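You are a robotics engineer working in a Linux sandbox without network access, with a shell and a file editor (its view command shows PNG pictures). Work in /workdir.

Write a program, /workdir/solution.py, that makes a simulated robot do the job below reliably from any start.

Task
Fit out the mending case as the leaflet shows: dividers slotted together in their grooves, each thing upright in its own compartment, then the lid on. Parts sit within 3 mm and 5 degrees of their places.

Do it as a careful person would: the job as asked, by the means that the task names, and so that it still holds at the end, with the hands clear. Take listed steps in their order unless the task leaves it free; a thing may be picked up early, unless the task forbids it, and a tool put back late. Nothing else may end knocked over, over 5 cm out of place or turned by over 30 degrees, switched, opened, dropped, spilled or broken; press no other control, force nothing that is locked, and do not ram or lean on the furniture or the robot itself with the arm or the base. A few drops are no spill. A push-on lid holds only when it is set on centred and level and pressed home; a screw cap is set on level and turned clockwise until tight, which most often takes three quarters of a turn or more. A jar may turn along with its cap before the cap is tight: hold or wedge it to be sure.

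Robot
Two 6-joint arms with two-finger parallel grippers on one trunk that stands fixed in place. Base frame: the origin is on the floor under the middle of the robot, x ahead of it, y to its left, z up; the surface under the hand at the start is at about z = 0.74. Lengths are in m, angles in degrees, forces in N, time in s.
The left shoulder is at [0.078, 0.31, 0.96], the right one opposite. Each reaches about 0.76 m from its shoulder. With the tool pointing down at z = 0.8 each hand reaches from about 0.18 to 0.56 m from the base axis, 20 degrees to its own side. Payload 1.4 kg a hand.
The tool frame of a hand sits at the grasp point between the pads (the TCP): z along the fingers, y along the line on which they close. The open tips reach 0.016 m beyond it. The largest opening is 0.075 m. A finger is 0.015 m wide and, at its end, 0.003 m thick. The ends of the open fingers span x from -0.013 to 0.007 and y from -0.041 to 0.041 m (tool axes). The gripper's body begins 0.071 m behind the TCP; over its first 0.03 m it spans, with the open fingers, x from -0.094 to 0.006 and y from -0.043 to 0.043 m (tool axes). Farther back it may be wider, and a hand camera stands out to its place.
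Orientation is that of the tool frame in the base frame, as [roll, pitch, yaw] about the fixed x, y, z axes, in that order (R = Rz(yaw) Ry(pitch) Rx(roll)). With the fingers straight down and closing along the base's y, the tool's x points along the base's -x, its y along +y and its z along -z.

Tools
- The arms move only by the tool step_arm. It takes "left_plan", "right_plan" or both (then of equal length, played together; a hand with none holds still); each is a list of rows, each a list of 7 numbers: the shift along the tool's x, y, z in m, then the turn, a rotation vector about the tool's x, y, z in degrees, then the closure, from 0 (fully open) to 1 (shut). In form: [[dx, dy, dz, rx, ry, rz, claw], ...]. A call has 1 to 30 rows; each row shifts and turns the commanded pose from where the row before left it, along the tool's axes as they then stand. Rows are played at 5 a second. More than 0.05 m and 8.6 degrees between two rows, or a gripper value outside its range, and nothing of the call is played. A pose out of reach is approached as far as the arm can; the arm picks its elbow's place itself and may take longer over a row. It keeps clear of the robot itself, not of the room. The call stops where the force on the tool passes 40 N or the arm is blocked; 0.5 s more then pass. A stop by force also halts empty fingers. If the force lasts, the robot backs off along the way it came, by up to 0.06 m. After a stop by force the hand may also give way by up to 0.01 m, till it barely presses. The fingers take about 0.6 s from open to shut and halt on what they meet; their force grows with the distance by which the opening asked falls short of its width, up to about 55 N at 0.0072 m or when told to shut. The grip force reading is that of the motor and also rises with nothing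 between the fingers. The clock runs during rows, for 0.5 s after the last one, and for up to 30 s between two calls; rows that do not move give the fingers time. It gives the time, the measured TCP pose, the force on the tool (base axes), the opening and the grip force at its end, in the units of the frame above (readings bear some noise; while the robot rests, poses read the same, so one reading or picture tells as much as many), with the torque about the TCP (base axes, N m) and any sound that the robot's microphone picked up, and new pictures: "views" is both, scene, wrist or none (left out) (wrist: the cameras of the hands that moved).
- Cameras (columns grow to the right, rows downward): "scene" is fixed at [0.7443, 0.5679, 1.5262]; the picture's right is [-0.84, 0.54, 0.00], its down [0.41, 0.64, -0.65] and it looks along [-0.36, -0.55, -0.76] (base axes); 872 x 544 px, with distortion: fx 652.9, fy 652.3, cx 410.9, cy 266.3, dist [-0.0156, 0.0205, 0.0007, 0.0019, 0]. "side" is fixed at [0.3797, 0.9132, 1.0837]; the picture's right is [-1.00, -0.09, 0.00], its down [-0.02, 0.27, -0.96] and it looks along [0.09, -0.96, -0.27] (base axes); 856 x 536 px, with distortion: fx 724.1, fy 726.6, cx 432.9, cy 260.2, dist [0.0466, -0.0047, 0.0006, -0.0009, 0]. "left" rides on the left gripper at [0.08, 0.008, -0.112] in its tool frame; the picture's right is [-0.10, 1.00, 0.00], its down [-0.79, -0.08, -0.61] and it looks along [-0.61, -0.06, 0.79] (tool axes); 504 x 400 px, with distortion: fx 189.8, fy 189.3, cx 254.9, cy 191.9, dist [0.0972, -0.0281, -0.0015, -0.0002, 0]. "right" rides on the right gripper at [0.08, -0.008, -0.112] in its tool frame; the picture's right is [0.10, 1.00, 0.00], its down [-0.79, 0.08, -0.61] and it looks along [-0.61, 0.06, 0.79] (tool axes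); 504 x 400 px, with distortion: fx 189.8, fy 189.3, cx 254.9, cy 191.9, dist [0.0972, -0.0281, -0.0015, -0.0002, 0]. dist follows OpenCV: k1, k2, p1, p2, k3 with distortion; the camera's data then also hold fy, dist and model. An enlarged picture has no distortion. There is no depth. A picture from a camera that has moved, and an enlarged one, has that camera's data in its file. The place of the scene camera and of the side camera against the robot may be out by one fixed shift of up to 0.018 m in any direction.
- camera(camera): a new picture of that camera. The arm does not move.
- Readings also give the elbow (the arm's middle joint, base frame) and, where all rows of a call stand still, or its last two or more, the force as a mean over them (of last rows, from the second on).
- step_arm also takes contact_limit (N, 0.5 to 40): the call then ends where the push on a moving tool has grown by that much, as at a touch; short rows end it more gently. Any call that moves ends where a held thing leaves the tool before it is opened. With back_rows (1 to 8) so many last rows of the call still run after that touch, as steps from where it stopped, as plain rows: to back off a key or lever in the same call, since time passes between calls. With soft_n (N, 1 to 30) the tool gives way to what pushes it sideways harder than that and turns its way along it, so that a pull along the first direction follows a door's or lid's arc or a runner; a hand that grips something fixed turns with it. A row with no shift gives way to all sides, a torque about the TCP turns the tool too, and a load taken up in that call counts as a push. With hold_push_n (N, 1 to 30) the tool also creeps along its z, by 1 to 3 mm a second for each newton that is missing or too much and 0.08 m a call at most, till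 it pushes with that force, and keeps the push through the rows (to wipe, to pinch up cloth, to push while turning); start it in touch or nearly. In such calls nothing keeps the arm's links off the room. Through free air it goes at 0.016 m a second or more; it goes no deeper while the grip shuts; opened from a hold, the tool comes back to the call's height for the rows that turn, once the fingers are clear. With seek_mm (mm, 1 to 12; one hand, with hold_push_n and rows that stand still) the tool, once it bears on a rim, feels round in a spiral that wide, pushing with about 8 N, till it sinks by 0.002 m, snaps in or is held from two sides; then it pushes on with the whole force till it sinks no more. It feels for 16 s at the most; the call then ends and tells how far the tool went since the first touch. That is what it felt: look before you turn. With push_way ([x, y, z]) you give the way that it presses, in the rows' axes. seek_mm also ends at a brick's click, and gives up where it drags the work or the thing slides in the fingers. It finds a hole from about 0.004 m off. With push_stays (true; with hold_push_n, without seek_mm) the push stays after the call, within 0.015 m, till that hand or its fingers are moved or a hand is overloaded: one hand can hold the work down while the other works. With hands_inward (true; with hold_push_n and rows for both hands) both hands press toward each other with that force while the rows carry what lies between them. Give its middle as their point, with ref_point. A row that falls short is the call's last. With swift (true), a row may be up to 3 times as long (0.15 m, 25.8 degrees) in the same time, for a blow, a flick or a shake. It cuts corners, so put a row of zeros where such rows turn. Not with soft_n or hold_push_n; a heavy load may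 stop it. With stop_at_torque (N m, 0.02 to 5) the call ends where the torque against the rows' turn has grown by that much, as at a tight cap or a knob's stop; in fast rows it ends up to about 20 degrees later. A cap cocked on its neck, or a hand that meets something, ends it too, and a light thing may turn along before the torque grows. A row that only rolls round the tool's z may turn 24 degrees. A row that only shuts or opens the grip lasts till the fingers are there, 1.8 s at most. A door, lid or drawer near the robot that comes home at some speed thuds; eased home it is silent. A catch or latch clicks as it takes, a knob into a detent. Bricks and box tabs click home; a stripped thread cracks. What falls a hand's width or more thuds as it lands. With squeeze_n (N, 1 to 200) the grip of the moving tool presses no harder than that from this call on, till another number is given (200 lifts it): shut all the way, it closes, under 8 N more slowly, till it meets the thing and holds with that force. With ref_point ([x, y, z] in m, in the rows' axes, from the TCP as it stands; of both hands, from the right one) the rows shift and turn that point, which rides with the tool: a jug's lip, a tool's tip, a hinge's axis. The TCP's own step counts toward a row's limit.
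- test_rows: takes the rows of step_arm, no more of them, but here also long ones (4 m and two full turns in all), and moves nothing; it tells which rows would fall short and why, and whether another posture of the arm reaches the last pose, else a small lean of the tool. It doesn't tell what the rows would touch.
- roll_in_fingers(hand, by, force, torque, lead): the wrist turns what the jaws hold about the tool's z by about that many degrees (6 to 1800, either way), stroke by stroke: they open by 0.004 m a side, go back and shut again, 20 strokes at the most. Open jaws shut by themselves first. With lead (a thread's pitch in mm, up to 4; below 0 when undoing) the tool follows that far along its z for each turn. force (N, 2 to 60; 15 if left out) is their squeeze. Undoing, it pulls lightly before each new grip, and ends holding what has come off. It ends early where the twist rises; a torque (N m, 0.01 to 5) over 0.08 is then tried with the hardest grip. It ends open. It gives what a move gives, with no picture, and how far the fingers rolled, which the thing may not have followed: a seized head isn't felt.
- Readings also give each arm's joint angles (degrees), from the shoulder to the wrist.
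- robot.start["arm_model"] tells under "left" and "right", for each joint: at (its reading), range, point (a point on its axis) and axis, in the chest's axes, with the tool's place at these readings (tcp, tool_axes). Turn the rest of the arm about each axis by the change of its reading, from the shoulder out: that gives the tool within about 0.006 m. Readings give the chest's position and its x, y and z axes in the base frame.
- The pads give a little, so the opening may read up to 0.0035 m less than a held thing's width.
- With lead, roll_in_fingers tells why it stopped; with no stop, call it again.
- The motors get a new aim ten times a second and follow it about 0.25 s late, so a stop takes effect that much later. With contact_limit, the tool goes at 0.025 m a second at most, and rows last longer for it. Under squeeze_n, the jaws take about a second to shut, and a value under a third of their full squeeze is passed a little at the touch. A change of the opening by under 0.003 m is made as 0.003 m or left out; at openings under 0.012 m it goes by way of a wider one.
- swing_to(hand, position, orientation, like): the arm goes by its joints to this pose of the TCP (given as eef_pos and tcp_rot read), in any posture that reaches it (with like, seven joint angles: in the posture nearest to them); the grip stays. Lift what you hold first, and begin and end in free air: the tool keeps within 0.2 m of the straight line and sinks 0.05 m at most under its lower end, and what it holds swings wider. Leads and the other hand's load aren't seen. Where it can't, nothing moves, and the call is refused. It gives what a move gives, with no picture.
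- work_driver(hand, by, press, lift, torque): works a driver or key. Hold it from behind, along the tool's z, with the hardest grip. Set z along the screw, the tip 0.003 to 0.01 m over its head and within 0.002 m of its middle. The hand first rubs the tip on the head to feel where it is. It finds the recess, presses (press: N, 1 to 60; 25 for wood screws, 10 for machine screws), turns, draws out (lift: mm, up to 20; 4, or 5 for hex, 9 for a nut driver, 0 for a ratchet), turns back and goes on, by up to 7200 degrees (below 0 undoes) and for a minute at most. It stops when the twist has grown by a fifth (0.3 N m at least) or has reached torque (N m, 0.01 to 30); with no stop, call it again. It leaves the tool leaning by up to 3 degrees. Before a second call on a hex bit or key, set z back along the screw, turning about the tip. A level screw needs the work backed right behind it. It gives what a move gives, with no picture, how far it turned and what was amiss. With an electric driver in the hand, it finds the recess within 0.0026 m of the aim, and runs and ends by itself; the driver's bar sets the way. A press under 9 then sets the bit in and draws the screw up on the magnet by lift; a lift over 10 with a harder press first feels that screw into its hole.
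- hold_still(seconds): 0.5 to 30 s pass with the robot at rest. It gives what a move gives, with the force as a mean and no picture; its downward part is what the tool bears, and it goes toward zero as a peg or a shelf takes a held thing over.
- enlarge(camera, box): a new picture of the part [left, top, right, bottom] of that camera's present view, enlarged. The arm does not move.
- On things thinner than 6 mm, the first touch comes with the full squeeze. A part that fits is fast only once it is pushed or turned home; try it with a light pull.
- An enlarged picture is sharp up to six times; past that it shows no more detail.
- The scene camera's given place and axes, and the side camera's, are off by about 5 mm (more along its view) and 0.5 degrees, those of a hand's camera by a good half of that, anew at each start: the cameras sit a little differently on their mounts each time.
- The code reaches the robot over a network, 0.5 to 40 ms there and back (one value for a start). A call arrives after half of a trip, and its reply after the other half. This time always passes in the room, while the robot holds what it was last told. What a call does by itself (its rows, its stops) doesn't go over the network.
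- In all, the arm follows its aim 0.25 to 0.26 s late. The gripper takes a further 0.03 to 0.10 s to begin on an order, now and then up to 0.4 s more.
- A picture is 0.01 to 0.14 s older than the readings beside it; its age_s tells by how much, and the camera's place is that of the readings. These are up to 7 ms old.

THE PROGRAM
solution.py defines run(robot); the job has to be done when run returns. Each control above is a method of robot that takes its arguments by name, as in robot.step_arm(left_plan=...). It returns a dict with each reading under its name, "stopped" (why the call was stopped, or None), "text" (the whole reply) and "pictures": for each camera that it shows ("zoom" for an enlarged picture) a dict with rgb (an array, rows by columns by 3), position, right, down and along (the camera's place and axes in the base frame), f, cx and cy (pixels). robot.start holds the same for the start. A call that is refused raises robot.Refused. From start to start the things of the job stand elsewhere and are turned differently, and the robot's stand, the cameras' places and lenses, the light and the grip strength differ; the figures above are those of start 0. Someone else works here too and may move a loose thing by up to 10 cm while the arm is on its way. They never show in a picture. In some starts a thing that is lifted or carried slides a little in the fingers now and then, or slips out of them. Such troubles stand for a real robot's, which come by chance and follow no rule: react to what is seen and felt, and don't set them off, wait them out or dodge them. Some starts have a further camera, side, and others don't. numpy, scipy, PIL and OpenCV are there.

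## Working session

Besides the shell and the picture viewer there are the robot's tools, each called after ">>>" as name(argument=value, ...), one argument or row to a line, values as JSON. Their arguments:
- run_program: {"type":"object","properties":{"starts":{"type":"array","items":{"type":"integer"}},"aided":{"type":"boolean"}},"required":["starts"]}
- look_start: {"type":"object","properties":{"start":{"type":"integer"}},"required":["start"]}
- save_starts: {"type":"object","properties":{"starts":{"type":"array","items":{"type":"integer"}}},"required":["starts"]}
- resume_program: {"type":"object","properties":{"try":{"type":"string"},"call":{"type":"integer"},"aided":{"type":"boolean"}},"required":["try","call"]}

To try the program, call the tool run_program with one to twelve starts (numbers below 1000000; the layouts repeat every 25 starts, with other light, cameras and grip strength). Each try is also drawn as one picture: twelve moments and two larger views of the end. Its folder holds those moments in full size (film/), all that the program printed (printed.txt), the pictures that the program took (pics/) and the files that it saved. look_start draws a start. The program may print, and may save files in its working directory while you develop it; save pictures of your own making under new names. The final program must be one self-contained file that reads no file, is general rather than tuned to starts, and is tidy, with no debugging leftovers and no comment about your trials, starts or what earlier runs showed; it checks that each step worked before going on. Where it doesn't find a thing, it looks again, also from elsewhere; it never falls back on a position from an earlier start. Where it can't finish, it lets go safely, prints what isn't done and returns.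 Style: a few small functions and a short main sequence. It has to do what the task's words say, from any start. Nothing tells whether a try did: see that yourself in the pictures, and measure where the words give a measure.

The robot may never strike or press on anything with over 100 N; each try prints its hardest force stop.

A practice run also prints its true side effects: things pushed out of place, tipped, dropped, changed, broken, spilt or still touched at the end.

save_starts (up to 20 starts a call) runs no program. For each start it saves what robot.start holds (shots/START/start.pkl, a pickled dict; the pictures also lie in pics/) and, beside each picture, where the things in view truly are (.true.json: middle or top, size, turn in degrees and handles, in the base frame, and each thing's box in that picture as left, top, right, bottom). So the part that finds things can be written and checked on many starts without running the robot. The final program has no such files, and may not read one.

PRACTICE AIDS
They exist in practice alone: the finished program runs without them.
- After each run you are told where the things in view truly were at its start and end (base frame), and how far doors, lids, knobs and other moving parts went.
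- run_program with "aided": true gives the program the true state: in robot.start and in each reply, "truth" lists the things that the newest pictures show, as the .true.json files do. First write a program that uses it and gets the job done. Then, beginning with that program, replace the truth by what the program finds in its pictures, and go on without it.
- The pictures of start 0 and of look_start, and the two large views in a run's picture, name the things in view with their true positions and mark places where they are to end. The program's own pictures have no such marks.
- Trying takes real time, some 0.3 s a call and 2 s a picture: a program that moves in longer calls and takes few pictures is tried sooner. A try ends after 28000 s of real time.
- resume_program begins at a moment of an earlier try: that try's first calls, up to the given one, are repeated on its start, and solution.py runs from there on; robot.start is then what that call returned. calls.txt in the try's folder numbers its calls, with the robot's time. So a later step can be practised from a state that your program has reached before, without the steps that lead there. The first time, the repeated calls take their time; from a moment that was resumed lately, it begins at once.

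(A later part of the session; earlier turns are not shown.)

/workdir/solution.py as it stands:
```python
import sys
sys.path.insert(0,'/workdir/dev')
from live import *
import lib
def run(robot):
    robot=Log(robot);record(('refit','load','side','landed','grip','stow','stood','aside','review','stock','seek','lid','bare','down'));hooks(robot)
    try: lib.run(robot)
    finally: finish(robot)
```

```bash
cd /workdir && cat src/g_handle* src/h_case*
```

```text
# ---------------------------------------------------------------- taking and placing by sight

CASE_SLACK, SLIDING_SLACK = (8, 8, 6, 2, 2, 3), (4, 4, 0.1, 0.05, 0.05, 1.5)


def refit(room, view, name, slack):
    """Corrects the pose of a loose body by one view; tells whether the view shows it there."""
    body = room.loose[name]
    fitted, sure = recognise([view], body, room.bodies(name), slack)
    note("refit", name, (fitted.at - body.at)[:3, 3] / MM, turn_of(inverse(body.at) @ fitted.at) / DEG, sure)
    if sure > 0.2:
        body.at = fitted.at
    return sure > 0.2


def refit_case(room, view, slack=CASE_SLACK):
    room.case.at = levelled(room.case.at)
    if not refit(room, view, "case", slack):
        raise Trouble("the case is not where it was")


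def reach_for(room, arm, name, hold, width, slack):
    """Puts the open fingers round a loose body. hold is the hand's pose in the body's frame."""
    body = room.loose[name]
    body.at = levelled(body.at)
    room.take(arm).grip(width)
    arm.travel(raised(body.at @ hold, 0.045))
    for attempt in range(4):
        view = arm.look()
        if not (refit(room, view, name, slack) or attempt and max(resemblance(view, body, room.bodies(name))) > 0.3):
            raise Trouble(f"the {name} is not where it was")
        if not (attempt or room.fresh or in_place(room, view)):
            raise Trouble("something has been moved")
        goal = body.at @ hold
        if attempt and distance(arm.at, goal) < 2.5 * MM:
            return
        if not attempt:
            arm.move(arm.drawn_in(raised(goal, 0.045)))
        arm.sink(goal, 2 * MM)


def take_up(room, arm, body, width, squeeze):
    """Shuts the fingers on a body that is so wide."""
    arm.grip(0, squeeze)
    note("grip", body.name, arm.width / MM)
    if not -5 * MM < arm.width - width < 3 * MM:
        raise Trouble(f"the fingers missed the {body.name}")
    at = inverse(arm.at) @ body.at
    at[1, 3] = 0
    arm.load, arm.source = body.placed(at), arm.at
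    room.loose.pop(body.name, None)
    room.stowed.pop(body.name, None)


def refit_load(room, arm, views, slack):
    """Corrects by some views how the load sits in the fingers."""
    load, others = arm.held()[0], room.bodies(arm.load.name)
    fitted, found = fit(views, load, others, slack, (8, 4, 2, 1.5), pivot=apply(inverse(arm.load.at), PAD))
    note("load", load.name, (inverse(load.at) @ fitted.at)[:3, 3] / MM, turn_of(inverse(load.at) @ fitted.at) / DEG, found)
    if found < 0.15:
        raise Trouble(f"the {load.name} is not seen in the fingers")
    arm.load.at = inverse(arm.at) @ fitted.at


SHIFTS = np.array([0, 0, 0, -0.5, 0.5, 0, -1, 1, 0, -0.5, 0.5, -1.5, 1.5, 0, -1, 1, -2, 2, 0, 0]) * MM


def watch(room, arm, worker):
    """Brings an arm's camera clear of the working hand's pose, to where it sees no side of the case at a grazing angle."""
    ways = []
    for swerve in range(15, 66, 10):
        at = viewpoint(arm, room.case.at[:3, 3], -arm.side * swerve, 35, 0.42)
        space = norm(apply(at, [(0, 0, 0), -TOOL / 2]) - apply(worker, -TOOL)).min()
        eye = (inverse(room.case.at) @ at @ arm.eye)[:3, 3]
        slants = (np.abs(eye[:2]) - (0.108, 0.078)) / norm(eye)
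        ways.append((8 * max(0, 0.14 - space) + np.maximum(0, 0.14 - np.abs(slants - 0.12)).sum() + swerve / 1000, at))
    arm.travel(cheapest(ways)[1])
    arm.skew = np.eye(4)


def side_view(room, arm, slack=CASE_SLACK):
    """An enlarged view of the case and of what is over it, with the case taken to stand where it is known to."""
    view = arm.look(apply(room.case.at, list(itertools.product((-0.11, 0.11), (-0.08, 0.08), (0, 0.08)))))
    view.move(arm.skew)
    case, found = fit([view], *room.whole("case"), slack, (14, 7, 3, 2, 1.5))
    note("side", (case.at - room.case.at)[:3, 3] / MM, turn_of(inverse(room.case.at) @ case.at) / DEG, found)
    if found < 0.3:
        raise Trouble("the case is not where it was")
    view.move(room.case.at @ inverse(case.at))
    arm.skew = room.case.at @ inverse(case.at) @ arm.skew
    return view


def offsets(room, arm, seat):
    """How far each corner of the load is from where it would be at a pose in the case's frame."""
    corners = np.concatenate([solid.corners for solid in arm.load.solids])
    return apply(inverse(room.case.at) @ arm.held()[0].at, corners) - apply(seat, corners)


def misfit(room, arm, seat, slack, watcher=None):
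    """The load's offsets from a seat by new views: the hand's own, and the watching arm's if there is one."""
    views = [arm.look()]
    refit_case(room, views[0])
    refit_load(room, arm, views + ([side_view(room, watcher)] if watcher else []), slack)
    return offsets(room, arm, seat)


def hand_for(room, arm, seat, height=0.0):
    """The hand's pose that has the load at a height over a pose in the case's frame."""
    return room.case.at @ raised(seat, height) @ inverse(arm.load.at)


def find_mouth(room, arm, seat, mouth, measure):
    """Pecks with the load at a close-fitting seat until it is in the seat's mouth, so high over the seat."""
    for attempt, shift in enumerate(SHIFTS):
        aim = seat @ pose((shift, 0, 0))
        arm.sink(hand_for(room, arm, aim, mouth + 4 * MM), 0.9 * MM)
        if norm(measure(aim)[:, :2]).max() < (1.3 + 0.08 * attempt) * MM:
            arm.move(hand_for(room, arm, aim, mouth - 8 * MM), pace=0.005)
            note("landed", offsets(room, arm, seat).mean(0) / MM)
            if offsets(room, arm, seat)[:, 2].mean() < mouth - 4 * MM:
                return
    raise Trouble(f"the {arm.load.name} does not go in")


def work_in(room, arm, seat, mouth, home, measure):
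    """Works the load into a close-fitting seat, until it is seen less than a height (home) over its bottom."""
    find_mouth(room, arm, seat, mouth, measure)
    for attempt, push in enumerate(np.array([6, 6, 10, 16, 22]) * MM):
        arm.move(hand_for(room, arm, seat, -push), pace=0.005)
        if attempt:
            arm.tremble()
        heights = measure(seat)[:, 2]
        if max(heights.mean(), heights.max() - MM) < home + 0.4 * MM * attempt:
            return
    raise Trouble(f"the {arm.load.name} does not go home")


def let_go(arm, gap):
    """Opens the fingers by a gap on each side. Gives the body that they held."""
    body, width = arm.held()[0], min(arm.width + 2 * gap, FULL_WIDTH)
    arm.grip(width)
    if arm.load and arm.width < width - 2 * MM:
        arm.grip(0, 25)
        raise Trouble(f"the fingers have no room to let go of the {body.name}")
    arm.load = None
    return body


# ---------------------------------------------------------------- the small things

# How high up the fingertips take a thing and how wide it is there, in mm.
GRIPS = {name: (25, 28) for name in THINGS} | {"pin pot": (25, 30), "wax": (24, 30), "stand": (29.5, 11.5), "thimble": (4, 19)}
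MIDDLE = np.array([0.3, 0])  # where both arms reach with ease
OPEN_GAP, FREE_GAP = 10 * MM, 3.5 * MM
THING_SLACK, HELD_THING_SLACK = (8, 8, 3, 0.1, 0.1, 0.1), (3, 0.5, 2, 0.5, 4, 0.1)


def plan_carry(room, name, place):
    """The easiest way to take a thing to a place: its unease, the arm and the hand's poses at both ends."""
    height, width = np.array(GRIPS[name]) * MM
    ways = []
    for arm, tilt in itertools.product([arm for arm in room.arms if not arm.load], np.arange(0, 51, 5) * DEG):
        first, last = (best_grasp(arm, spot + (0, 0, height), tilt, width + 2 * gap, room.bodies(name))
                       for spot, gap in ((room.body(name).at[:3, 3], OPEN_GAP if name in room.loose else FREE_GAP), (place, FREE_GAP)))
        ways.append((first[0] + last[0] + (tilt / DEG - 20) ** 2 / 600, arm, first[1], last[1]))
    return cheapest(ways)


def pick_thing(room, arm, name, at):
    """Takes a thing with the hand as in a pose."""
    thing, width = room.loose[name], GRIPS[name][1] * MM
    thing.at = standing(*thing.at[:2, 3], yaw_of(at) + np.pi)
    reach_for(room, arm, name, inverse(thing.at) @ at, width + 2 * OPEN_GAP, THING_SLACK)
    take_up(room, arm, thing, width, 25)


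def free_spots(room, name, keep_clear, near):
    """Bare places where a thing would be in nothing's way, the handiest first."""
    spots = GRID[::5, ::5][room.bare[::5, ::5] & (GRID[::5, ::5, 0] > TRUNK[0] + 0.09)]
    taken = np.concatenate([keep_clear[keep_clear[:, 2] < TABLE + 0.06],
                            *(apply(body.at, dots(body.solids, 0.02)) for body in room.bodies(name))])
    space = cKDTree(taken[:, :2]).query(spots)[0]
    span = np.min([norm(spots - arm.base[:2]) for arm in room.arms], axis=0)
    cost = norm(spots - near) + 3 * np.maximum(0.06 - space, 0) + 3 * np.maximum(span - 0.42, 0)
    order = [i for i in np.argsort(cost) if space[i] > 0.04 and span[i] > 0.24]
    return [np.append(spots[i], TABLE) for i in order[:60:3]]


def landing(room, arm, place):
    """The easiest pose for the held thing to stand in at a place, and its unease."""
    name = arm.load.name
    height, width = np.array(GRIPS[name]) * MM
    tilt = np.arccos(-arm.load.at[2, 2])
    cost, at = best_grasp(arm, place + (0, 0, height), tilt, width + 2 * FREE_GAP, room.bodies(name))
    return cost, standing(*place[:2], yaw_of(at) + np.pi, place[2])


def looks_bare(room, view, place):
    """Tells whether a view shows nothing but the table round a place."""
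    pixels = view.pixels(place + np.mgrid[-20:21:5, -20:21:5, :1].reshape(3, -1).T * MM)
    shown = sample(view.uncovered(room.bodies()), pixels[:, None])[:, 0] > 0.5
    note("bare", shown.sum(), (likeness(view.colours(pixels[:, None])[shown], "table") < 0.2).sum())
    return (likeness(view.colours(pixels[:, None])[shown], "table") < 0.2).sum() < 8


def stand_down(room, arm, places):
    """Stands the held thing on the first of some places on the table that the arm reaches and sees to be bare."""
    for place in places:
        cost, at = landing(room, arm, place)
        if cost == np.inf:
            continue
        arm.travel(raised(at, 0.055) @ inverse(arm.load.at))
        view = arm.look()
        refit_load(room, arm, [view], HELD_THING_SLACK)
        if looks_bare(room, view, place):
            arm.sink(raised(at, -2 * MM) @ inverse(arm.load.at))
            thing = let_go(arm, OPEN_GAP)
            room.loose[thing.name] = thing.placed(levelled(thing.at))
            arm.rise(0.045)
            return
    raise Trouble(f"there is no room for the {arm.load.name}")


def set_aside(room, name, keep_clear, near):
    """Moves a thing to a free place of the table near a point."""
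    places = free_spots(room, name, keep_clear, near)
    for i, place in enumerate(places):
        cost, arm, first, _ = plan_carry(room, name, place)
        if cost < np.inf:
            note("aside", name, place, cost, arm.name)
            pick_thing(room, arm, name, first)
            return stand_down(room, arm, places[i:])
    raise Trouble(f"there is no room to set the {name} aside")


def make_room(room, points):
    """Sets aside the things that stand too near to some points."""
    things = room.things()
    for thing, gap in zip(things, gaps(points, things)):
        if gap < 12 * MM:
            set_aside(room, thing.name, points, thing.at[:2, 3])


# ---------------------------------------------------------------- the dividers

# Each divider: its shape, its place in the rack and its place in the case.
DIVIDERS = {
    "first long divider": (LONG, standing(0, 0.035, z=FLOOR), standing(0, 0.022, z=FLOOR)),
    "second long divider": (LONG, standing(0, -0.035, z=FLOOR), standing(0, -0.022, z=FLOOR)),
    "first short divider": (SHORT, standing(0, 0.07, z=FLOOR), standing(0, 0, np.pi / 2, FLOOR)),
    "second short divider": (SHORT, standing(0, 0, z=FLOOR), standing(-0.048, 0, np.pi / 2, FLOOR)),
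    "third short divider": (SHORT, standing(0, -0.07, z=FLOOR), standing(0.048, 0, np.pi / 2, FLOOR)),
}
WALL_GAP = 12 * MM
HELD_DIVIDER_SLACK = (2, 0.3, 2, 0.3, 2, 0.2)


def facing(arm, base, at):
    """A pose in a base frame, turned half round if its x axis would point back at the arm."""
    there = base @ at
    return at if (there[:2, 3] - arm.base[:2]) @ there[:2, 0] > 0 else at @ pose(turn=(0, 0, np.pi))


def edge_hold(along, tilt):
    """The hand's pose on the upper edge of a divider, in the divider's frame."""
    return grasp(np.array([along * MM, 0, 10 * MM]), 0, tilt * DEG)


def plan_divider(room, name, case):
    """The easiest hold on a divider, its pose in the rack, and the points that the hand takes up."""
    arm, rack = room.right, room.loose["rack"].at
    solids, source, seat = DIVIDERS[name]
    source, seat = facing(arm, rack, source), facing(arm, case, seat)
    ways = []
    for along, tilt in itertools.product((-24, -70) if solids is LONG else (0, -6, -44), range(15, 51, 5)):
        hold = edge_hold(along, tilt)
        ends = rack @ source @ hold, case @ seat @ hold
        points = np.concatenate([apply(at, skin(28)) for at in ends])
        cost = sum(unease(arm, at, 0.028, [room.case.placed(case), room.loose["lid"]]) for at in ends)
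        cost += (gaps(points, room.things()) < 12 * MM).sum() / 2 + abs(along) / 60 + (tilt - 25) ** 2 / 600
        ways.append((cost, hold, source, points))
    if cheapest(ways)[0] == np.inf:
        raise Trouble(f"the {name} is out of reach")
    return cheapest(ways)[1:]


def pick_divider(room, name):
    """Takes a divider out of the rack."""
    arm, rack = room.right, room.loose["rack"]
    hold, source, points = plan_divider(room, name, room.case.at)
    make_room(room, points)
    reach_for(room, arm, "rack", source @ hold, 0.028, (8, 8, 5, 1.5, 1.5, 3))
    take_up(room, arm, Body(name, DIVIDERS[name][0], rack.at @ source), 4 * MM, 200)
    rack.solids = racked([other for other in DIVIDERS if other != name and other not in room.slotted])
    arm.rise(0.015, 0.005)


def racked(names):
    """The rack with some of the dividers in it, as one list of solids."""
    return RACK + [solid.moved(DIVIDERS[name][1]) for name in names for solid in DIVIDERS[name][0]]


# ---------------------------------------------------------------- drawing the case within reach of both arms

def ways_to(start, end):
    """Two ways for the case to slide: straight, and towards the robot first. Each is a list of poses."""
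    first, last = (np.append(at[:2, 3], yaw_of(start) + yaw_of(inverse(start) @ at)) for at in (start, end))
    for stops in ([first, last], [first, np.array([last[0], first[1], last[2]]), last]):
        yield [standing(*place) for one, two in zip(stops, stops[1:])
               for place in np.linspace(one, two, int(norm((two - one) * (1, 1, 0.13)) / 0.02) + 2)[1:]]


def reach_cost(room, case):
    """How hard it is for the right arm to reach the dividers' seats, and for the left to set the lid on."""
    jobs = [(room.right, seat, -24 if solids is LONG else -6) for solids, _, seat in DIVIDERS.values()]
    cost = 0
    for arm, seat, along in [*jobs, (room.left, pose((0, 0, 0.08)), -10)]:
        at = case @ facing(arm, case, seat)
        spares = [(arm.spare(at @ edge_hold(along, tilt)), extra) for tilt, extra in ((35, 0), (43, 0.8))]
        cost += min((4 * np.exp(-spare / (10 * MM)) + extra for spare, extra in spares if spare > 10 * MM), default=np.inf)
        if cost == np.inf:
            break
    return cost


def plan_slide(room):
    """The way for the case to a place that both arms reach, with the least to set aside for it."""
    start, things = levelled(room.case.at), room.things()
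    fixed, outside = [room.loose["rack"], room.loose["lid"]], dots(CASE[4:8], 0.015)
    outside = outside[(outside[:, 2] > 0.01) & (np.abs(outside[:, :2]) / (0.107, 0.077) > 1).any(1)]
    allowed = np.minimum(gaps(apply(start, outside), fixed) - MM, 12 * MM)
    edge = np.percentile(GRID[room.bare.argmax(0), 0, 0][np.abs(GRID[0, :, 1]) < 0.25], 80) - 0.02
    best = reach_cost(room, start) - 1, []
    shifts = itertools.product(np.arange(0, -0.27, -0.015), np.arange(0.04, -0.3, -0.02), np.arange(-30, 31, 10) * DEG)
    for cost, (x, y, turn) in sorted((6 * np.hypot(*shift[:2]) + abs(shift[2]), shift) for shift in shifts):
        end = pose((x, y, 0)) @ start @ pose(turn=(0, 0, turn))
        overhang = max(0, edge - apply(end, outside)[:, 0].min())
        cost += 100 * overhang
        if cost < best[0] and overhang < 0.03 and (cost := cost + reach_cost(room, end)) < best[0]:
            for way in ways_to(start, end):
                points = np.concatenate([apply(at, outside) for at in way])
                if (gaps(points, fixed) > allowed).all():
                    best = cheapest([best, (cost + 0.6 * (gaps(points, things) < 12 * MM).sum() + len(way) / 100, way)])
    if best[0] == np.inf:
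        raise Trouble("the case cannot be brought within reach")
    return best[1], np.concatenate([apply(at, outside) for at in [start, *best[1]]])


def plan_pinch(room, way):
    """The easiest hold on one of the case's walls for a slide, and the points that the hand takes up."""
    arm, stops, ways = room.left, [levelled(room.case.at), *way], []
    walls = ([standing(x, y, z=0.008) for x in (-0.07, -0.024, 0.024, 0.07) for y in (-0.068, 0.068)]
             + [standing(x, y, np.pi / 2, 0.008) for x in (-0.098, 0.098) for y in (-0.04, 0, 0.04)])
    for wall, tilt in itertools.product(walls, range(10, 46, 7)):
        hold = facing(arm, stops[0], wall) @ edge_hold(0, tilt)
        cost = max(unease(arm, at @ hold, 8 * MM + 2 * WALL_GAP, [room.loose["rack"], room.loose["lid"]])
                   for at in (stops[0], stops[len(stops) // 2], stops[-1]))
        lever = abs(np.cross(apply(stops[0], wall[:3, 3]) - stops[0][:3, 3], stops[-1][:3, 3] - stops[0][:3, 3])[2])
        ways.append((cost + 60 * lever + (tilt - 20) ** 2 / 600, hold))
    cost, hold = cheapest(ways)
    if cost == np.inf:
        raise Trouble("the case is out of reach")
    return hold, np.concatenate([apply(at @ hold, skin(32)) for at in stops])


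def draw_case(room):
    """Slides the case by its wall to where both arms can work in it."""
    arm = room.left
    way, swept = plan_slide(room)
    if not way:
        return
    hold, hand = plan_pinch(room, way)
    make_room(room, np.concatenate([swept, hand, *(plan_divider(room, name, way[-1])[2] for name in DIVIDERS)]))
    reach_for(room, arm, "case", hold, 8 * MM + 2 * WALL_GAP, CASE_SLACK)
    arm.grip(0)
    if not 3 * MM < arm.width < 16 * MM:
        raise Trouble("the fingers missed the case's wall")
    hold = inverse(levelled(room.case.at)) @ arm.at
    arm.move(*(at @ hold for at in way), pace=0.02)
    arm.grip(8 * MM + 2 * WALL_GAP)
    room.case.at = levelled(arm.at @ inverse(hold))
    arm.rise(0.07)
    refit_case(room, arm.look(), (15, 15, 6, 2, 2, 8))
```

```bash
cd /workdir && cat src/i_jobs* src/k_main*; cat dev/build.py
```

```text
# ---------------------------------------------------------------- the steps of the leaflet

# Each thing's place in the case.
CELLS = dict(zip(THINGS, (standing(x, y, z=FLOOR) for y in (0.044, 0, -0.044) for x in (-0.072, -0.024, 0.024, 0.072))))
SHADE = 0.011  # in the fingers' shade a thing looks smaller, and so farther off, by this share


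def slot_in(room, name):
    """Takes a divider from the rack into its grooves."""
    arm = room.right
    if not arm.load:
        pick_divider(room, name)
    seat = facing(arm, room.case.at, DIVIDERS[name][2])
    room.take(arm).travel(hand_for(room, arm, seat, 0.045))
    watch(room, room.left, arm.at)
    measure = functools.partial(misfit, room, arm, slack=HELD_DIVIDER_SLACK, watcher=room.left)
    measure(seat)
    work_in(room, arm, seat, RIM - FLOOR, 1.2 * MM, measure)
    let_go(arm, 6 * MM)
    room.case.solids = room.case.solids + [solid.moved(seat) for solid in DIVIDERS[name][0]]
    room.slotted.append(name)
    arm.rise(0.04)


def seat_of(room, name):
    """A thing's place in the case's frame."""
    return raised(room.stowed["stand"].at, 24 * MM) if name == "thimble" else CELLS[name]


def close_view(room, arm, seats):
    """An enlarged view of some seats in the case, whose pose is corrected on the way."""
    wide = arm.look()
    refit_case(room, wide)
    box = list(itertools.product((-0.035, 0.035), (-0.035, 0.035), (0, 0.05)))
    view = arm.look(np.concatenate([apply(room.case.at @ seat, box) for seat in seats]))
    room.case.at = fit([wide, view], room.case, room.bodies("case"), (2, 2, 2, 1, 1, 1), (2, 1.5, 1))[0].at
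    return view


def sight_stowed(room, views, name):
    """Corrects by some views where a thing stands in the case. Tells how sure that is."""
    body, others, ways = room.stowed[name], room.bodies(name), []
    for shift in np.array([(0, 0, 0), (3, 0, 0), (-3, 0, 0), (0, 3, 0), (0, -3, 0)]) * MM:
        start = body.placed(room.case.at @ pose(shift) @ body.at)
        fitted, sure = recognise(views, start, others, (4, 4, 0.2, 0.1, 0.1, 0.1), (6, 3, 1.5, 1))
        ways.append((-sure, inverse(room.case.at) @ fitted.at))
    doubt, at = cheapest(ways)
    body.at = standing(*at[:2, 3], yaw_of(at), body.at[2, 3])
    return -doubt


def off_centre(room, name):
    return norm((room.stowed[name].at - seat_of(room, name))[:2, 3])


def put_in(room, arm):
    """Stands the held thing on its seat, and takes hold of it again as long as it stands off centre."""
    name, hold = arm.load.name, inverse(arm.load.at)
    seat = seat_of(room, name)
    heading = yaw_of(inverse(room.case.at) @ landing(room, arm, (room.case.at @ seat)[:3, 3])[1])
    seat = standing(*seat[:2, 3], heading, seat[2, 3])
    arm.travel(hand_for(room, arm, seat, 0.04))
    misfit(room, arm, seat, HELD_THING_SLACK)
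    arm.load.at[:3, 3] += SHADE * (arm.eye - arm.load.at)[:3, 3]
    for attempt in range(5):
        tips = apply(seat @ inverse(arm.load.at), TIP)[2]
        height = max(-2 * MM, RIM + MM - tips)  # the fingers must open over the dividers
        arm.sink(hand_for(room, arm, seat, height + 6 * MM), 1.2 * MM)
        arm.move(hand_for(room, arm, seat, height), pace=0.004)
        note("down", name, height / MM, offsets(room, arm, seat)[:, 2].mean() / MM, apply(inverse(room.case.at) @ arm.at, TIP)[2] / MM)
        if offsets(room, arm, seat)[:, 2].mean() > height + 9 * MM:
            raise Trouble(f"the {name} does not come down in its place")
        room.stowed[name] = let_go(arm, FREE_GAP).placed(seat)
        arm.rise(0.05, 0.012)
        sure = sight_stowed(room, [close_view(room, arm, [seat])], name)
        note("stood", name, (room.stowed[name].at - seat)[:3, 3] / MM, sure)
        if sure < 0.12:
            raise Trouble(f"the {name} does not stand in its place")
        if off_centre(room, name) < (1.6 + 0.2 * attempt) * MM:
            return
        take_again(room, arm, name, hold)
    raise Trouble(f"the {name} cannot be centred")


def take_again(room, arm, name, hold):
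    """Takes hold of a thing that stands in the case. hold is the hand's pose in the thing's frame."""
    thing = room.stowed[name].placed(room.case.at @ room.stowed[name].at)
    arm.sink(thing.at @ hold, 1.2 * MM)
    take_up(room, arm, thing, GRIPS[name][1] * MM, 25)


def stow(room, name):
    """Takes a thing from the table to its place in the case, by way of the middle if one arm does not reach both."""
    place = (room.case.at @ seat_of(room, name))[:3, 3]
    if plan_carry(room, name, place)[0] > 8:
        set_aside(room, name, np.zeros((0, 3)), MIDDLE)
    cost, arm, first, _ = plan_carry(room, name, place)
    if cost == np.inf:
        raise Trouble(f"the {name} is out of reach")
    note("stow", name, cost, arm.name, np.arccos(-first[2, 2]) / DEG)
    pick_thing(room, arm, name, first)
    put_in(room, arm)


def recentre(room, name):
    """Stands a thing that has been nudged in its compartment on its seat again."""
    cost, arm, at, _ = plan_carry(room, name, (room.case.at @ seat_of(room, name))[:3, 3])
    if cost == np.inf:
        raise Trouble(f"the {name} is out of reach")
    thing = room.stowed[name]
    thing.at = standing(*thing.at[:2, 3], yaw_of(inverse(room.case.at) @ at) + np.pi, thing.at[2, 3])
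    hold = inverse(room.body(name).at) @ at
    room.take(arm).grip(GRIPS[name][1] * MM + 2 * FREE_GAP)
    arm.travel(raised(at, 0.05))
    sight_stowed(room, [close_view(room, arm, [thing.at])], name)
    take_again(room, arm, name, hold)
    put_in(room, arm)


def review(room):
    """Looks closely at the things in the case from both sides. Those that are not there count as stowed no longer."""
    views = []
    for arm in room.arms:
        room.take(arm).travel(viewpoint(arm, room.case.at[:3, 3], 0, 0, 0.22))
        for side in (-1, 1):
            view = close_view(room, arm, [standing(side * x, y) for x in (0.024, 0.072) for y in (-0.044, 0.044)])
            views.append((view, room.case.at))
    for view, case in views:
        view.move(room.case.at @ inverse(case))
    for name in list(room.stowed):
        sure = sight_stowed(room, [view for view, _ in views], name)
        note("review", name, (room.stowed[name].at - seat_of(room, name))[:3, 3] / MM, sure)
        if sure < 0.12:
            del room.stowed[name]


def check_contents(room):
    """Makes sure that every thing is in its place before the lid hides them."""
    review(room)
    for name in THINGS:
        if name not in room.stowed:
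            raise Trouble(f"the {name} is not in the case")
        if name not in ("stand", "thimble") and off_centre(room, name) > 2.3 * MM:
            recentre(room, name)


HELD_LID_SLACK = (4, 4, 4, 2, 2, 2)
LID_SEATS = standing(0, 0, 0, LEDGE), standing(0, 0, np.pi, LEDGE)


def plan_lid(room):
    """The easiest hold on the lid's handle, and the handle's width there."""
    arm, lid, ways = room.left, levelled(room.loose["lid"].at), []
    for quarter, seat, tilt in itertools.product(range(4), LID_SEATS, range(10, 46, 5)):
        hold, width = grasp(np.array([0, 0, 0.054]), quarter * np.pi / 2, tilt * DEG), (0.017, 0.06)[quarter % 2]
        ends = lid @ hold, room.case.at @ seat @ hold, room.case.at @ raised(seat, 0.04) @ hold
        cost = sum(unease(arm, at, width, []) for at in ends) + (tilt - 20) ** 2 / 600 + quarter % 2 * 0.5
        ways.append((cost + yaw_of(inverse(lid) @ room.case.at @ seat) ** 2, hold, width))
    if cheapest(ways)[0] == np.inf:
        raise Trouble("the lid is out of reach")
    return cheapest(ways)[1:]


def lid_misfit(room, seat):
    """The lid's offsets from a seat, as the other hand's camera sees them: the lid hides the case from its own."""
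    refit_load(room, room.left, [side_view(room, room.right, SLIDING_SLACK)], HELD_LID_SLACK)
    return offsets(room, room.left, seat)


def shut(room, name):
    """Sets the lid on the case and presses it home."""
    arm = room.left
    check_contents(room)
    hold, width = plan_lid(room)
    reach_for(room, arm, name, hold, min(width + 2 * OPEN_GAP, FULL_WIDTH), CASE_SLACK)
    take_up(room, arm, room.loose[name], width, 200)
    arm.rise(0.085, 0.01)
    seat = min(LID_SEATS, key=lambda seat: unease(arm, hand_for(room, arm, seat), arm.width, []))
    watch(room, room.right, hand_for(room, arm, seat, 0.07))
    side_view(room, room.right)
    arm.travel(hand_for(room, arm, seat, 0.07), 0.16)
    lid_misfit(room, seat)
    work_in(room, arm, seat, RIM - LEDGE, 2 * MM, functools.partial(lid_misfit, room))
    arm.move(hand_for(room, arm, seat, -0.04), hand_for(room, arm, seat), pace=0.008)
    room.stowed[name] = let_go(arm, OPEN_GAP).placed(seat)
    arm.rise(0.06)


def check_lid(room):
    """Makes sure that the lid has stayed down, now that the hand is off it."""
    view, seated = side_view(room, room.right, SLIDING_SLACK), room.body("lid")
    lid, found = fit([view], seated, room.bodies("lid"), HELD_LID_SLACK, (8, 4, 2, 1.5))
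    note("lid", (inverse(seated.at) @ lid.at)[:3, 3] / MM, turn_of(inverse(seated.at) @ lid.at) / DEG, found)
    if found < 0.3 or distance(lid.at, seated.at) > 3 * MM:
        del room.stowed["lid"]
        raise Trouble("the lid has not stayed in its place")


# ---------------------------------------------------------------- when something goes wrong

def lift_clear(room):
    """Empty fingers open, and the hands rise."""
    for arm in room.arms:
        if arm.closure == 1 and not arm.load:
            arm.grip(max(arm.width + 2 * FREE_GAP, 0.02))
        if arm.at[2, 3] < TABLE + 0.1:
            arm.rise(0.05, 0.008)


def put_back(room, arm):
    """Sets the load down where it was taken from."""
    room.take(arm).travel(raised(arm.source, 0.05), 0.15)
    arm.sink(arm.source)
    body = let_go(arm, OPEN_GAP)
    room.loose[body.name] = body
    arm.rise(0.06)


def back_off(room):
    """Gets the hands clear of the work and sets down what they hold, but for a divider."""
    lift_clear(room)
    for arm in room.arms:
        if arm.load and arm.load.name in THINGS:
            stand_down(room, room.take(arm), free_spots(room, arm.load.name, np.zeros((0, 3)), arm.at[:2, 3]))
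        elif arm.load and arm.load.name == "lid":
            put_back(room, arm)


def take_stock(room):
    """Looks again at where everything is."""
    views = [view for arm in room.arms for view in overlook(room.take(arm))]
    for name, body in room.loose.items():
        whole, others = room.whole(name)
        fitted, sure = confirm(views, whole.placed(levelled(whole.at)), others)
        note("stock", name, (fitted.at - body.at)[:3, 3] / MM, sure)
        body.at = fitted.at if sure > 0.3 else seek(room, views, whole, others)
    if room.stowed:
        review(room)
    find_missing(room, views, {"lid": LID, **THINGS})
    room.fresh = True


def withdraw(room):
    """Sets down whatever is still held and takes the hands away."""
    lift_clear(room)
    for arm in room.arms:
        if arm.load:
            put_back(room, arm)
    for arm in room.arms:
        arm.park()


# ---------------------------------------------------------------- the job

def to_do(room):
    """The steps of the leaflet that are not done yet, in their order, each with the part that it is about."""
    steps = [(slot_in, name) for name in DIVIDERS] + [(stow, name) for name in THINGS] + [(shut, "lid")]
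    return [(step, name) for step, name in steps if name not in [*room.slotted, *room.stowed]]


def fit_out(room):
    """Works through what is left of the leaflet."""
    if room.bare is None:
        survey(room, calibrate(room))
    else:
        back_off(room)
        take_stock(room)
    if not room.stowed:
        draw_case(room)
    for step, name in to_do(room):
        step(room, name)
        room.fresh = False


def persist(robot, room, task, tries):
    """Tries a task until it works, so often at the most. Tells whether it did."""
    for _ in range(tries):
        try:
            task(room)
            return True
        except (Trouble, robot.Refused) as fault:
            print(f"Setback: {fault}.")
    return False


def run(robot):
    room = Room(robot)
    if persist(robot, room, fit_out, 7):
        persist(robot, room, check_lid, 1)
    if not persist(robot, room, withdraw, 3):
        print("The hands could not be taken clear.")
    if to_do(room):
        print("Not in place: " + ", ".join(name for _, name in to_do(room)) + ".")
import glob,re
s=''.join(open(f).read() for f in sorted(glob.glob('/workdir/src/[a-y]_*.py')))
s=re.sub(r'(?m)^ *note\(.*\n','',s)
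compile(s,'s','exec');open('/workdir/solution.py','w').write(s);print(len(s.split('\n')),'lines, longest',max(map(len,s.split('\n'))))
```

>>> run_program(
  starts=[121,103,105,106,107,108,113],
  aided=true,
)

```text
start 121: the program ran to its end; ended at 1006 s after 516 calls; force stops 0; side effects: none; picture: runs/036_start121/film.png
truly, at the start (base frame, m): mending case middle [0.565, 0.09, 0.754], turned -8.0 degrees; long divider middle [0.581, -0.1, 0.757], turned -170.0 degrees; long divider middle [0.593, -0.169, 0.757], turned -170.0 degrees; short divider middle [0.575, -0.066, 0.757], turned -170.0 degrees; short divider middle [0.587, -0.135, 0.757], turned -170.0 degrees; short divider middle [0.6, -0.204, 0.757], turned -170.0 degrees; grey darning wool middle [0.395, 0.349, 0.761], turned -174.0 degrees; brown darning wool middle [0.387, 0.015, 0.761], turned -148.0 degrees; blue darning wool middle [0.386, -0.246, 0.761], turned -11.0 degrees; black darning wool middle [0.323, -0.079, 0.761], turned -108.0 degrees; red button tube middle [0.326, 0.356, 0.762], turned 166.0 degrees; white button tube middle [0.341, 0.307, 0.762], turned 74.0 degrees; green button tube middle [0.379, 0.077, 0.762], turned -20.0 degrees; purple needle case middle [0.451, -0.184, 0.763], turned 44.0 degrees; orange pin pot middle [0.396, 0.145, 0.758], turned 120.0 degrees; yellow beeswax block middle [0.314, 0.17, 0.757], turned -93.0 degrees
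truly, at the end (base frame, m): mending case middle [0.488, 0.053, 0.754], turned -7.0 degrees; long divider middle [0.49, 0.075, 0.757], turned 173.0 degrees; long divider middle [0.485, 0.031, 0.757], turned 173.0 degrees; short divider middle [0.488, 0.053, 0.757], turned -97.0 degrees; short divider middle [0.44, 0.059, 0.757], turned -97.0 degrees; short divider middle [0.535, 0.048, 0.757], turned -97.0 degrees; grey darning wool middle [0.421, 0.105, 0.767], turned 150.0 degrees; brown darning wool middle [0.468, 0.101, 0.767], turned -97.0 degrees; blue darning wool middle [0.517, 0.094, 0.767], turned 21.0 degrees; black darning wool middle [0.564, 0.088, 0.767], turned -75.0 degrees; red button tube middle [0.417, 0.062, 0.768], turned 97.0 degrees; white button tube middle [0.465, 0.057, 0.768], turned 66.0 degrees; green button tube middle [0.511, 0.05, 0.768], turned -3.0 degrees; purple needle case middle [0.558, 0.045, 0.769], turned 74.0 degrees; orange pin pot middle [0.411, 0.018, 0.764], turned 109.0 degrees; yellow beeswax block middle [0.459, 0.013, 0.763], turned -117.0 degrees
calls 517 looks 165 cpu 141 real 898

start 103: the program ran to its end; ended at 1076 s after 567 calls; force stops 0; side effects: none; picture: runs/036_start103/film.png
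truly, at the start (base frame, m): mending case middle [0.511, 0.231, 0.754], turned -89.0 degrees; long divider middle [0.569, 0.035, 0.757], turned -165.0 degrees; long divider middle [0.588, -0.033, 0.757], turned -165.0 degrees; short divider middle [0.56, 0.069, 0.757], turned -165.0 degrees; short divider middle [0.578, 0.001, 0.757], turned -165.0 degrees; short divider middle [0.597, -0.066, 0.757], turned -165.0 degrees; grey darning wool middle [0.337, 0.208, 0.761], turned 146.0 degrees; brown darning wool middle [0.297, 0.396, 0.761], turned 74.0 degrees; blue darning wool middle [0.291, 0.062, 0.761], turned -165.0 degrees; black darning wool middle [0.329, -0.093, 0.761], turned 161.0 degrees; red button tube middle [0.34, 0.497, 0.762], turned 58.0 degrees; white button tube middle [0.529, 0.378, 0.762], turned 155.0 degrees; green button tube middle [0.352, 0.026, 0.762], turned -82.0 degrees; purple needle case middle [0.403, 0.087, 0.763], turned 25.0 degrees; orange pin pot middle [0.334, 0.139, 0.758], turned 7.0 degrees; yellow beeswax block middle [0.248, 0.174, 0.757], turned 172.0 degrees
truly, at the end (base frame, m): mending case middle [0.385, 0.146, 0.754], turned -69.0 degrees; long divider middle [0.406, 0.154, 0.757], turned -68.0 degrees; long divider middle [0.364, 0.138, 0.757], turned -69.0 degrees; short divider middle [0.385, 0.146, 0.757], turned -158.0 degrees; short divider middle [0.367, 0.19, 0.757], turned -158.0 degrees; short divider middle [0.402, 0.101, 0.757], turned -158.0 degrees; grey darning wool middle [0.399, 0.229, 0.767], turned 165.0 degrees; brown darning wool middle [0.417, 0.185, 0.767], turned -3.0 degrees; blue darning wool middle [0.435, 0.14, 0.767], turned -137.0 degrees; black darning wool middle [0.452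, 0.096, 0.767], turned 177.0 degrees; red button tube middle [0.359, 0.213, 0.768], turned 18.0 degrees; white button tube middle [0.377, 0.169, 0.768], turned 112.0 degrees; green button tube middle [0.392, 0.123, 0.768], turned -84.0 degrees; purple needle case middle [0.41, 0.078, 0.769], turned 12.0 degrees; orange pin pot middle [0.317, 0.197, 0.764], turned 3.0 degrees; yellow beeswax block middle [0.334, 0.153, 0.763], turned 166.0 degrees
calls 568 looks 180 cpu 148 real 989

start 105: the program ran to its end; ended at 1020 s after 516 calls; force stops 0; side effects: none; picture: runs/036_start105/film.png
truly, at the start (base frame, m): mending case middle [0.574, 0.069, 0.754], turned -81.0 degrees; long divider middle [0.525, -0.12, 0.757], turned 178.0 degrees; long divider middle [0.523, -0.19, 0.757], turned 178.0 degrees; short divider middle [0.527, -0.085, 0.757], turned 178.0 degrees; short divider middle [0.524, -0.155, 0.757], turned 178.0 degrees; short divider middle [0.522, -0.225, 0.757], turned 178.0 degrees; grey darning wool middle [0.4, 0.139, 0.761], turned -26.0 degrees; brown darning wool middle [0.397, 0.321, 0.761], turned 147.0 degrees; blue darning wool middle [0.381, -0.198, 0.761], turned -95.0 degrees; black darning wool middle [0.345, -0.127, 0.761], turned 42.0 degrees; red button tube middle [0.338, 0.173, 0.762], turned 1.0 degrees; white button tube middle [0.334, 0.371, 0.762], turned 14.0 degrees; green button tube middle [0.607, -0.297, 0.762], turned 166.0 degrees; purple needle case middle [0.318, -0.029, 0.763], turned 86.0 degrees; orange pin pot middle [0.382, 0.251, 0.758], turned -36.0 degrees; yellow beeswax block middle [0.304, 0.233, 0.757], turned -147.0 degrees
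truly, at the end (base frame, m): mending case middle [0.501, 0.053, 0.754], turned -82.0 degrees; long divider middle [0.523, 0.056, 0.757], turned -82.0 degrees; long divider middle [0.48, 0.05, 0.757], turned -82.0 degrees; short divider middle [0.501, 0.052, 0.757], turned -172.0 degrees; short divider middle [0.494, 0.1, 0.757], turned -172.0 degrees; short divider middle [0.508, 0.005, 0.757], turned -171.0 degrees; grey darning wool middle [0.535, 0.131, 0.767], turned -20.0 degrees; brown darning wool middle [0.542, 0.083, 0.767], turned 107.0 degrees; blue darning wool middle [0.548, 0.036, 0.767], turned -66.0 degrees; black darning wool middle [0.555, -0.012, 0.767], turned 29.0 degrees; red button tube middle [0.492, 0.125, 0.768], turned 15.0 degrees; white button tube middle [0.498, 0.077, 0.768], turned -29.0 degrees; green button tube middle [0.503, 0.029, 0.768], turned -157.0 degrees; purple needle case middle [0.512, -0.019, 0.769], turned 46.0 degrees; orange pin pot middle [0.447, 0.117, 0.764], turned -42.0 degrees; yellow beeswax block middle [0.454, 0.07, 0.763], turned -169.0 degrees
calls 517 looks 167 cpu 147 real 959

start 106: the program ran to its end; ended at 1055 s after 539 calls; force stops 0; side effects: none; picture: runs/036_start106/film.png
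truly, at the start (base frame, m): mending case middle [0.592, 0.086, 0.754], turned -77.0 degrees; long divider middle [0.557, -0.13, 0.757], turned 175.0 degrees; long divider middle [0.55, -0.2, 0.757], turned 175.0 degrees; short divider middle [0.56, -0.095, 0.757], turned 175.0 degrees; short divider middle [0.554, -0.165, 0.757], turned 175.0 degrees; short divider middle [0.547, -0.235, 0.757], turned 175.0 degrees; grey darning wool middle [0.411, -0.059, 0.761], turned 101.0 degrees; brown darning wool middle [0.428, 0.104, 0.761], turned 146.0 degrees; blue darning wool middle [0.347, -0.253, 0.761], turned -93.0 degrees; black darning wool middle [0.406, -0.238, 0.761], turned 158.0 degrees; red button tube middle [0.407, 0.011, 0.762], turned 147.0 degrees; white button tube middle [0.376, 0.343, 0.762], turned 95.0 degrees; green button tube middle [0.335, -0.006, 0.762], turned -69.0 degrees; purple needle case middle [0.303, 0.341, 0.763], turned -154.0 degrees; orange pin pot middle [0.298, 0.272, 0.758], turned -11.0 degrees; yellow beeswax block middle [0.456, 0.174, 0.757], turned 159.0 degrees
truly, at the end (base frame, m): mending case middle [0.472, 0.051, 0.754], turned -77.0 degrees; long divider middle [0.494, 0.056, 0.757], turned -77.0 degrees; long divider middle [0.451, 0.046, 0.757], turned -77.0 degrees; short divider middle [0.472, 0.051, 0.757], turned -167.0 degrees; short divider middle [0.462, 0.098, 0.757], turned -167.0 degrees; short divider middle [0.484, 0.004, 0.757], turned -167.0 degrees; grey darning wool middle [0.5, 0.132, 0.767], turned 126.0 degrees; brown darning wool middle [0.511, 0.085, 0.767], turned 138.0 degrees; blue darning wool middle [0.52, 0.038, 0.767], turned -78.0 degrees; black darning wool middle [0.532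, -0.008, 0.767], turned 180.0 degrees; red button tube middle [0.456, 0.122, 0.768], turned -142.0 degrees; white button tube middle [0.468, 0.075, 0.768], turned 69.0 degrees; green button tube middle [0.478, 0.028, 0.768], turned -78.0 degrees; purple needle case middle [0.488, -0.019, 0.769], turned 110.0 degrees; orange pin pot middle [0.413, 0.112, 0.764], turned 27.0 degrees; yellow beeswax block middle [0.424, 0.064, 0.763], turned 143.0 degrees
calls 540 looks 181 cpu 147 real 957

start 107: the program ran to its end; ended at 975 s after 515 calls; force stops 0; side effects: none; picture: runs/036_start107/film.png
truly, at the start (base frame, m): mending case middle [0.519, 0.073, 0.754], turned -84.0 degrees; long divider middle [0.506, -0.124, 0.757], turned 173.0 degrees; long divider middle [0.497, -0.193, 0.757], turned 173.0 degrees; short divider middle [0.51, -0.089, 0.757], turned 173.0 degrees; short divider middle [0.502, -0.159, 0.757], turned 173.0 degrees; short divider middle [0.493, -0.228, 0.757], turned 173.0 degrees; grey darning wool middle [0.373, 0.143, 0.761], turned -21.0 degrees; brown darning wool middle [0.351, 0.235, 0.761], turned -97.0 degrees; blue darning wool middle [0.309, -0.024, 0.761], turned -128.0 degrees; black darning wool middle [0.557, -0.351, 0.761], turned 64.0 degrees; red button tube middle [0.398, 0.088, 0.762], turned 15.0 degrees; white button tube middle [0.306, 0.062, 0.762], turned 21.0 degrees; green button tube middle [0.39, -0.304, 0.762], turned 111.0 degrees; purple needle case middle [0.373, -0.11, 0.763], turned 10.0 degrees; orange pin pot middle [0.279, 0.124, 0.758], turned -130.0 degrees; yellow beeswax block middle [0.337, 0.344, 0.757], turned 131.0 degrees
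truly, at the end (base frame, m): mending case middle [0.502, 0.062, 0.754], turned -84.0 degrees; long divider middle [0.524, 0.065, 0.757], turned -84.0 degrees; long divider middle [0.48, 0.06, 0.757], turned -84.0 degrees; short divider middle [0.502, 0.062, 0.757], turned -174.0 degrees; short divider middle [0.497, 0.11, 0.757], turned -174.0 degrees; short divider middle [0.507, 0.015, 0.757], turned -174.0 degrees; grey darning wool middle [0.538, 0.138, 0.767], turned -25.0 degrees; brown darning wool middle [0.542, 0.091, 0.767], turned -120.0 degrees; blue darning wool middle [0.548, 0.044, 0.767], turned -90.0 degrees; black darning wool middle [0.553, -0.004, 0.767], turned 114.0 degrees; red button tube middle [0.494, 0.133, 0.768], turned 32.0 degrees; white button tube middle [0.499, 0.087, 0.768], turned 64.0 degrees; green button tube middle [0.504, 0.039, 0.768], turned 150.0 degrees; purple needle case middle [0.51, -0.009, 0.769], turned -1.0 degrees; orange pin pot middle [0.451, 0.129, 0.764], turned -79.0 degrees; yellow beeswax block middle [0.454, 0.082, 0.763], turned 56.0 degrees
calls 516 looks 174 cpu 134 real 916

start 108: the program ran to its end; ended at 1129 s after 585 calls; force stops 0; side effects: none; picture: runs/036_start108/film.png
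truly, at the start (base frame, m): mending case middle [0.619, 0.079, 0.754], turned -97.0 degrees; long divider middle [0.618, -0.111, 0.757], turned 173.0 degrees; long divider middle [0.609, -0.18, 0.757], turned 173.0 degrees; short divider middle [0.622, -0.076, 0.757], turned 173.0 degrees; short divider middle [0.614, -0.145, 0.757], turned 173.0 degrees; short divider middle [0.605, -0.215, 0.757], turned 173.0 degrees; grey darning wool middle [0.376, 0.258, 0.761], turned -171.0 degrees; brown darning wool middle [0.462, 0.11, 0.761], turned 117.0 degrees; blue darning wool middle [0.341, -0.111, 0.761], turned -59.0 degrees; black darning wool middle [0.456, -0.226, 0.761], turned 4.0 degrees; red button tube middle [0.407, 0.339, 0.762], turned -22.0 degrees; white button tube middle [0.35, 0.438, 0.762], turned -96.0 degrees; green button tube middle [0.389, -0.164, 0.762], turned -65.0 degrees; purple needle case middle [0.371, 0.201, 0.763], turned 154.0 degrees; orange pin pot middle [0.426, -0.05, 0.758], turned -101.0 degrees; yellow beeswax block middle [0.384, 0.097, 0.757], turned -35.0 degrees
truly, at the end (base frame, m): mending case middle [0.433, 0.102, 0.754], turned -86.0 degrees; long divider middle [0.455, 0.104, 0.757], turned -86.0 degrees; long divider middle [0.411, 0.1, 0.757], turned -86.0 degrees; short divider middle [0.434, 0.102, 0.757], turned -176.0 degrees; short divider middle [0.43, 0.15, 0.757], turned -176.0 degrees; short divider middle [0.437, 0.054, 0.757], turned -176.0 degrees; grey darning wool middle [0.473, 0.177, 0.767], turned 180.0 degrees; brown darning wool middle [0.475, 0.129, 0.767], turned 132.0 degrees; blue darning wool middle [0.478, 0.081, 0.767], turned -29.0 degrees; black darning wool middle [0.483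, 0.034, 0.767], turned 32.0 degrees; red button tube middle [0.427, 0.174, 0.768], turned -47.0 degrees; white button tube middle [0.431, 0.127, 0.768], turned -135.0 degrees; green button tube middle [0.435, 0.079, 0.768], turned -42.0 degrees; purple needle case middle [0.438, 0.031, 0.769], turned 111.0 degrees; orange pin pot middle [0.384, 0.171, 0.764], turned -79.0 degrees; yellow beeswax block middle [0.388, 0.122, 0.763], turned -40.0 degrees
calls 586 looks 179 cpu 153 real 997

start 113: the program ran to its end; ended at 1139 s after 601 calls; force stops 0; side effects: none; picture: runs/036_start113/film.png
truly, at the start (base frame, m): mending case middle [0.565, 0.018, 0.754], turned -84.0 degrees; long divider middle [0.505, -0.174, 0.757], turned 166.0 degrees; long divider middle [0.488, -0.242, 0.757], turned 166.0 degrees; short divider middle [0.513, -0.14, 0.757], turned 166.0 degrees; short divider middle [0.497, -0.208, 0.757], turned 166.0 degrees; short divider middle [0.48, -0.276, 0.757], turned 166.0 degrees; grey darning wool middle [0.392, -0.027, 0.761], turned 49.0 degrees; brown darning wool middle [0.321, 0.101, 0.761], turned -21.0 degrees; blue darning wool middle [0.342, -0.103, 0.761], turned 112.0 degrees; black darning wool middle [0.354, -0.276, 0.761], turned -14.0 degrees; red button tube middle [0.399, 0.176, 0.762], turned 121.0 degrees; white button tube middle [0.338, 0.344, 0.762], turned 11.0 degrees; green button tube middle [0.408, -0.334, 0.762], turned 34.0 degrees; purple needle case middle [0.425, 0.062, 0.763], turned 80.0 degrees; orange pin pot middle [0.37, 0.062, 0.758], turned 87.0 degrees; yellow beeswax block middle [0.36, 0.285, 0.757], turned 62.0 degrees
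truly, at the end (base frame, m): mending case middle [0.519, 0.02, 0.754], turned -83.0 degrees; long divider middle [0.541, 0.023, 0.757], turned -83.0 degrees; long divider middle [0.498, 0.017, 0.757], turned -83.0 degrees; short divider middle [0.519, 0.02, 0.757], turned -173.0 degrees; short divider middle [0.513, 0.068, 0.757], turned -173.0 degrees; short divider middle [0.525, -0.028, 0.757], turned -173.0 degrees; grey darning wool middle [0.555, 0.096, 0.767], turned 72.0 degrees; brown darning wool middle [0.56, 0.05, 0.767], turned -10.0 degrees; blue darning wool middle [0.566, 0.003, 0.767], turned 138.0 degrees; black darning wool middle [0.571, -0.045, 0.767], turned 9.0 degrees; red button tube middle [0.51, 0.092, 0.768], turned 128.0 degrees; white button tube middle [0.517, 0.043, 0.768], turned -29.0 degrees; green button tube middle [0.522, -0.004, 0.768], turned 61.0 degrees; purple needle case middle [0.528, -0.053, 0.769], turned 69.0 degrees; orange pin pot middle [0.467, 0.086, 0.764], turned 108.0 degrees; yellow beeswax block middle [0.472, 0.039, 0.763], turned 19.0 degrees
TROUBLE draw_case look 22
checkpoint t2 call 59 cpu 36 real 169
Setback: the needle case is not where it was.
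calls 602 looks 203 cpu 158 real 1046
```

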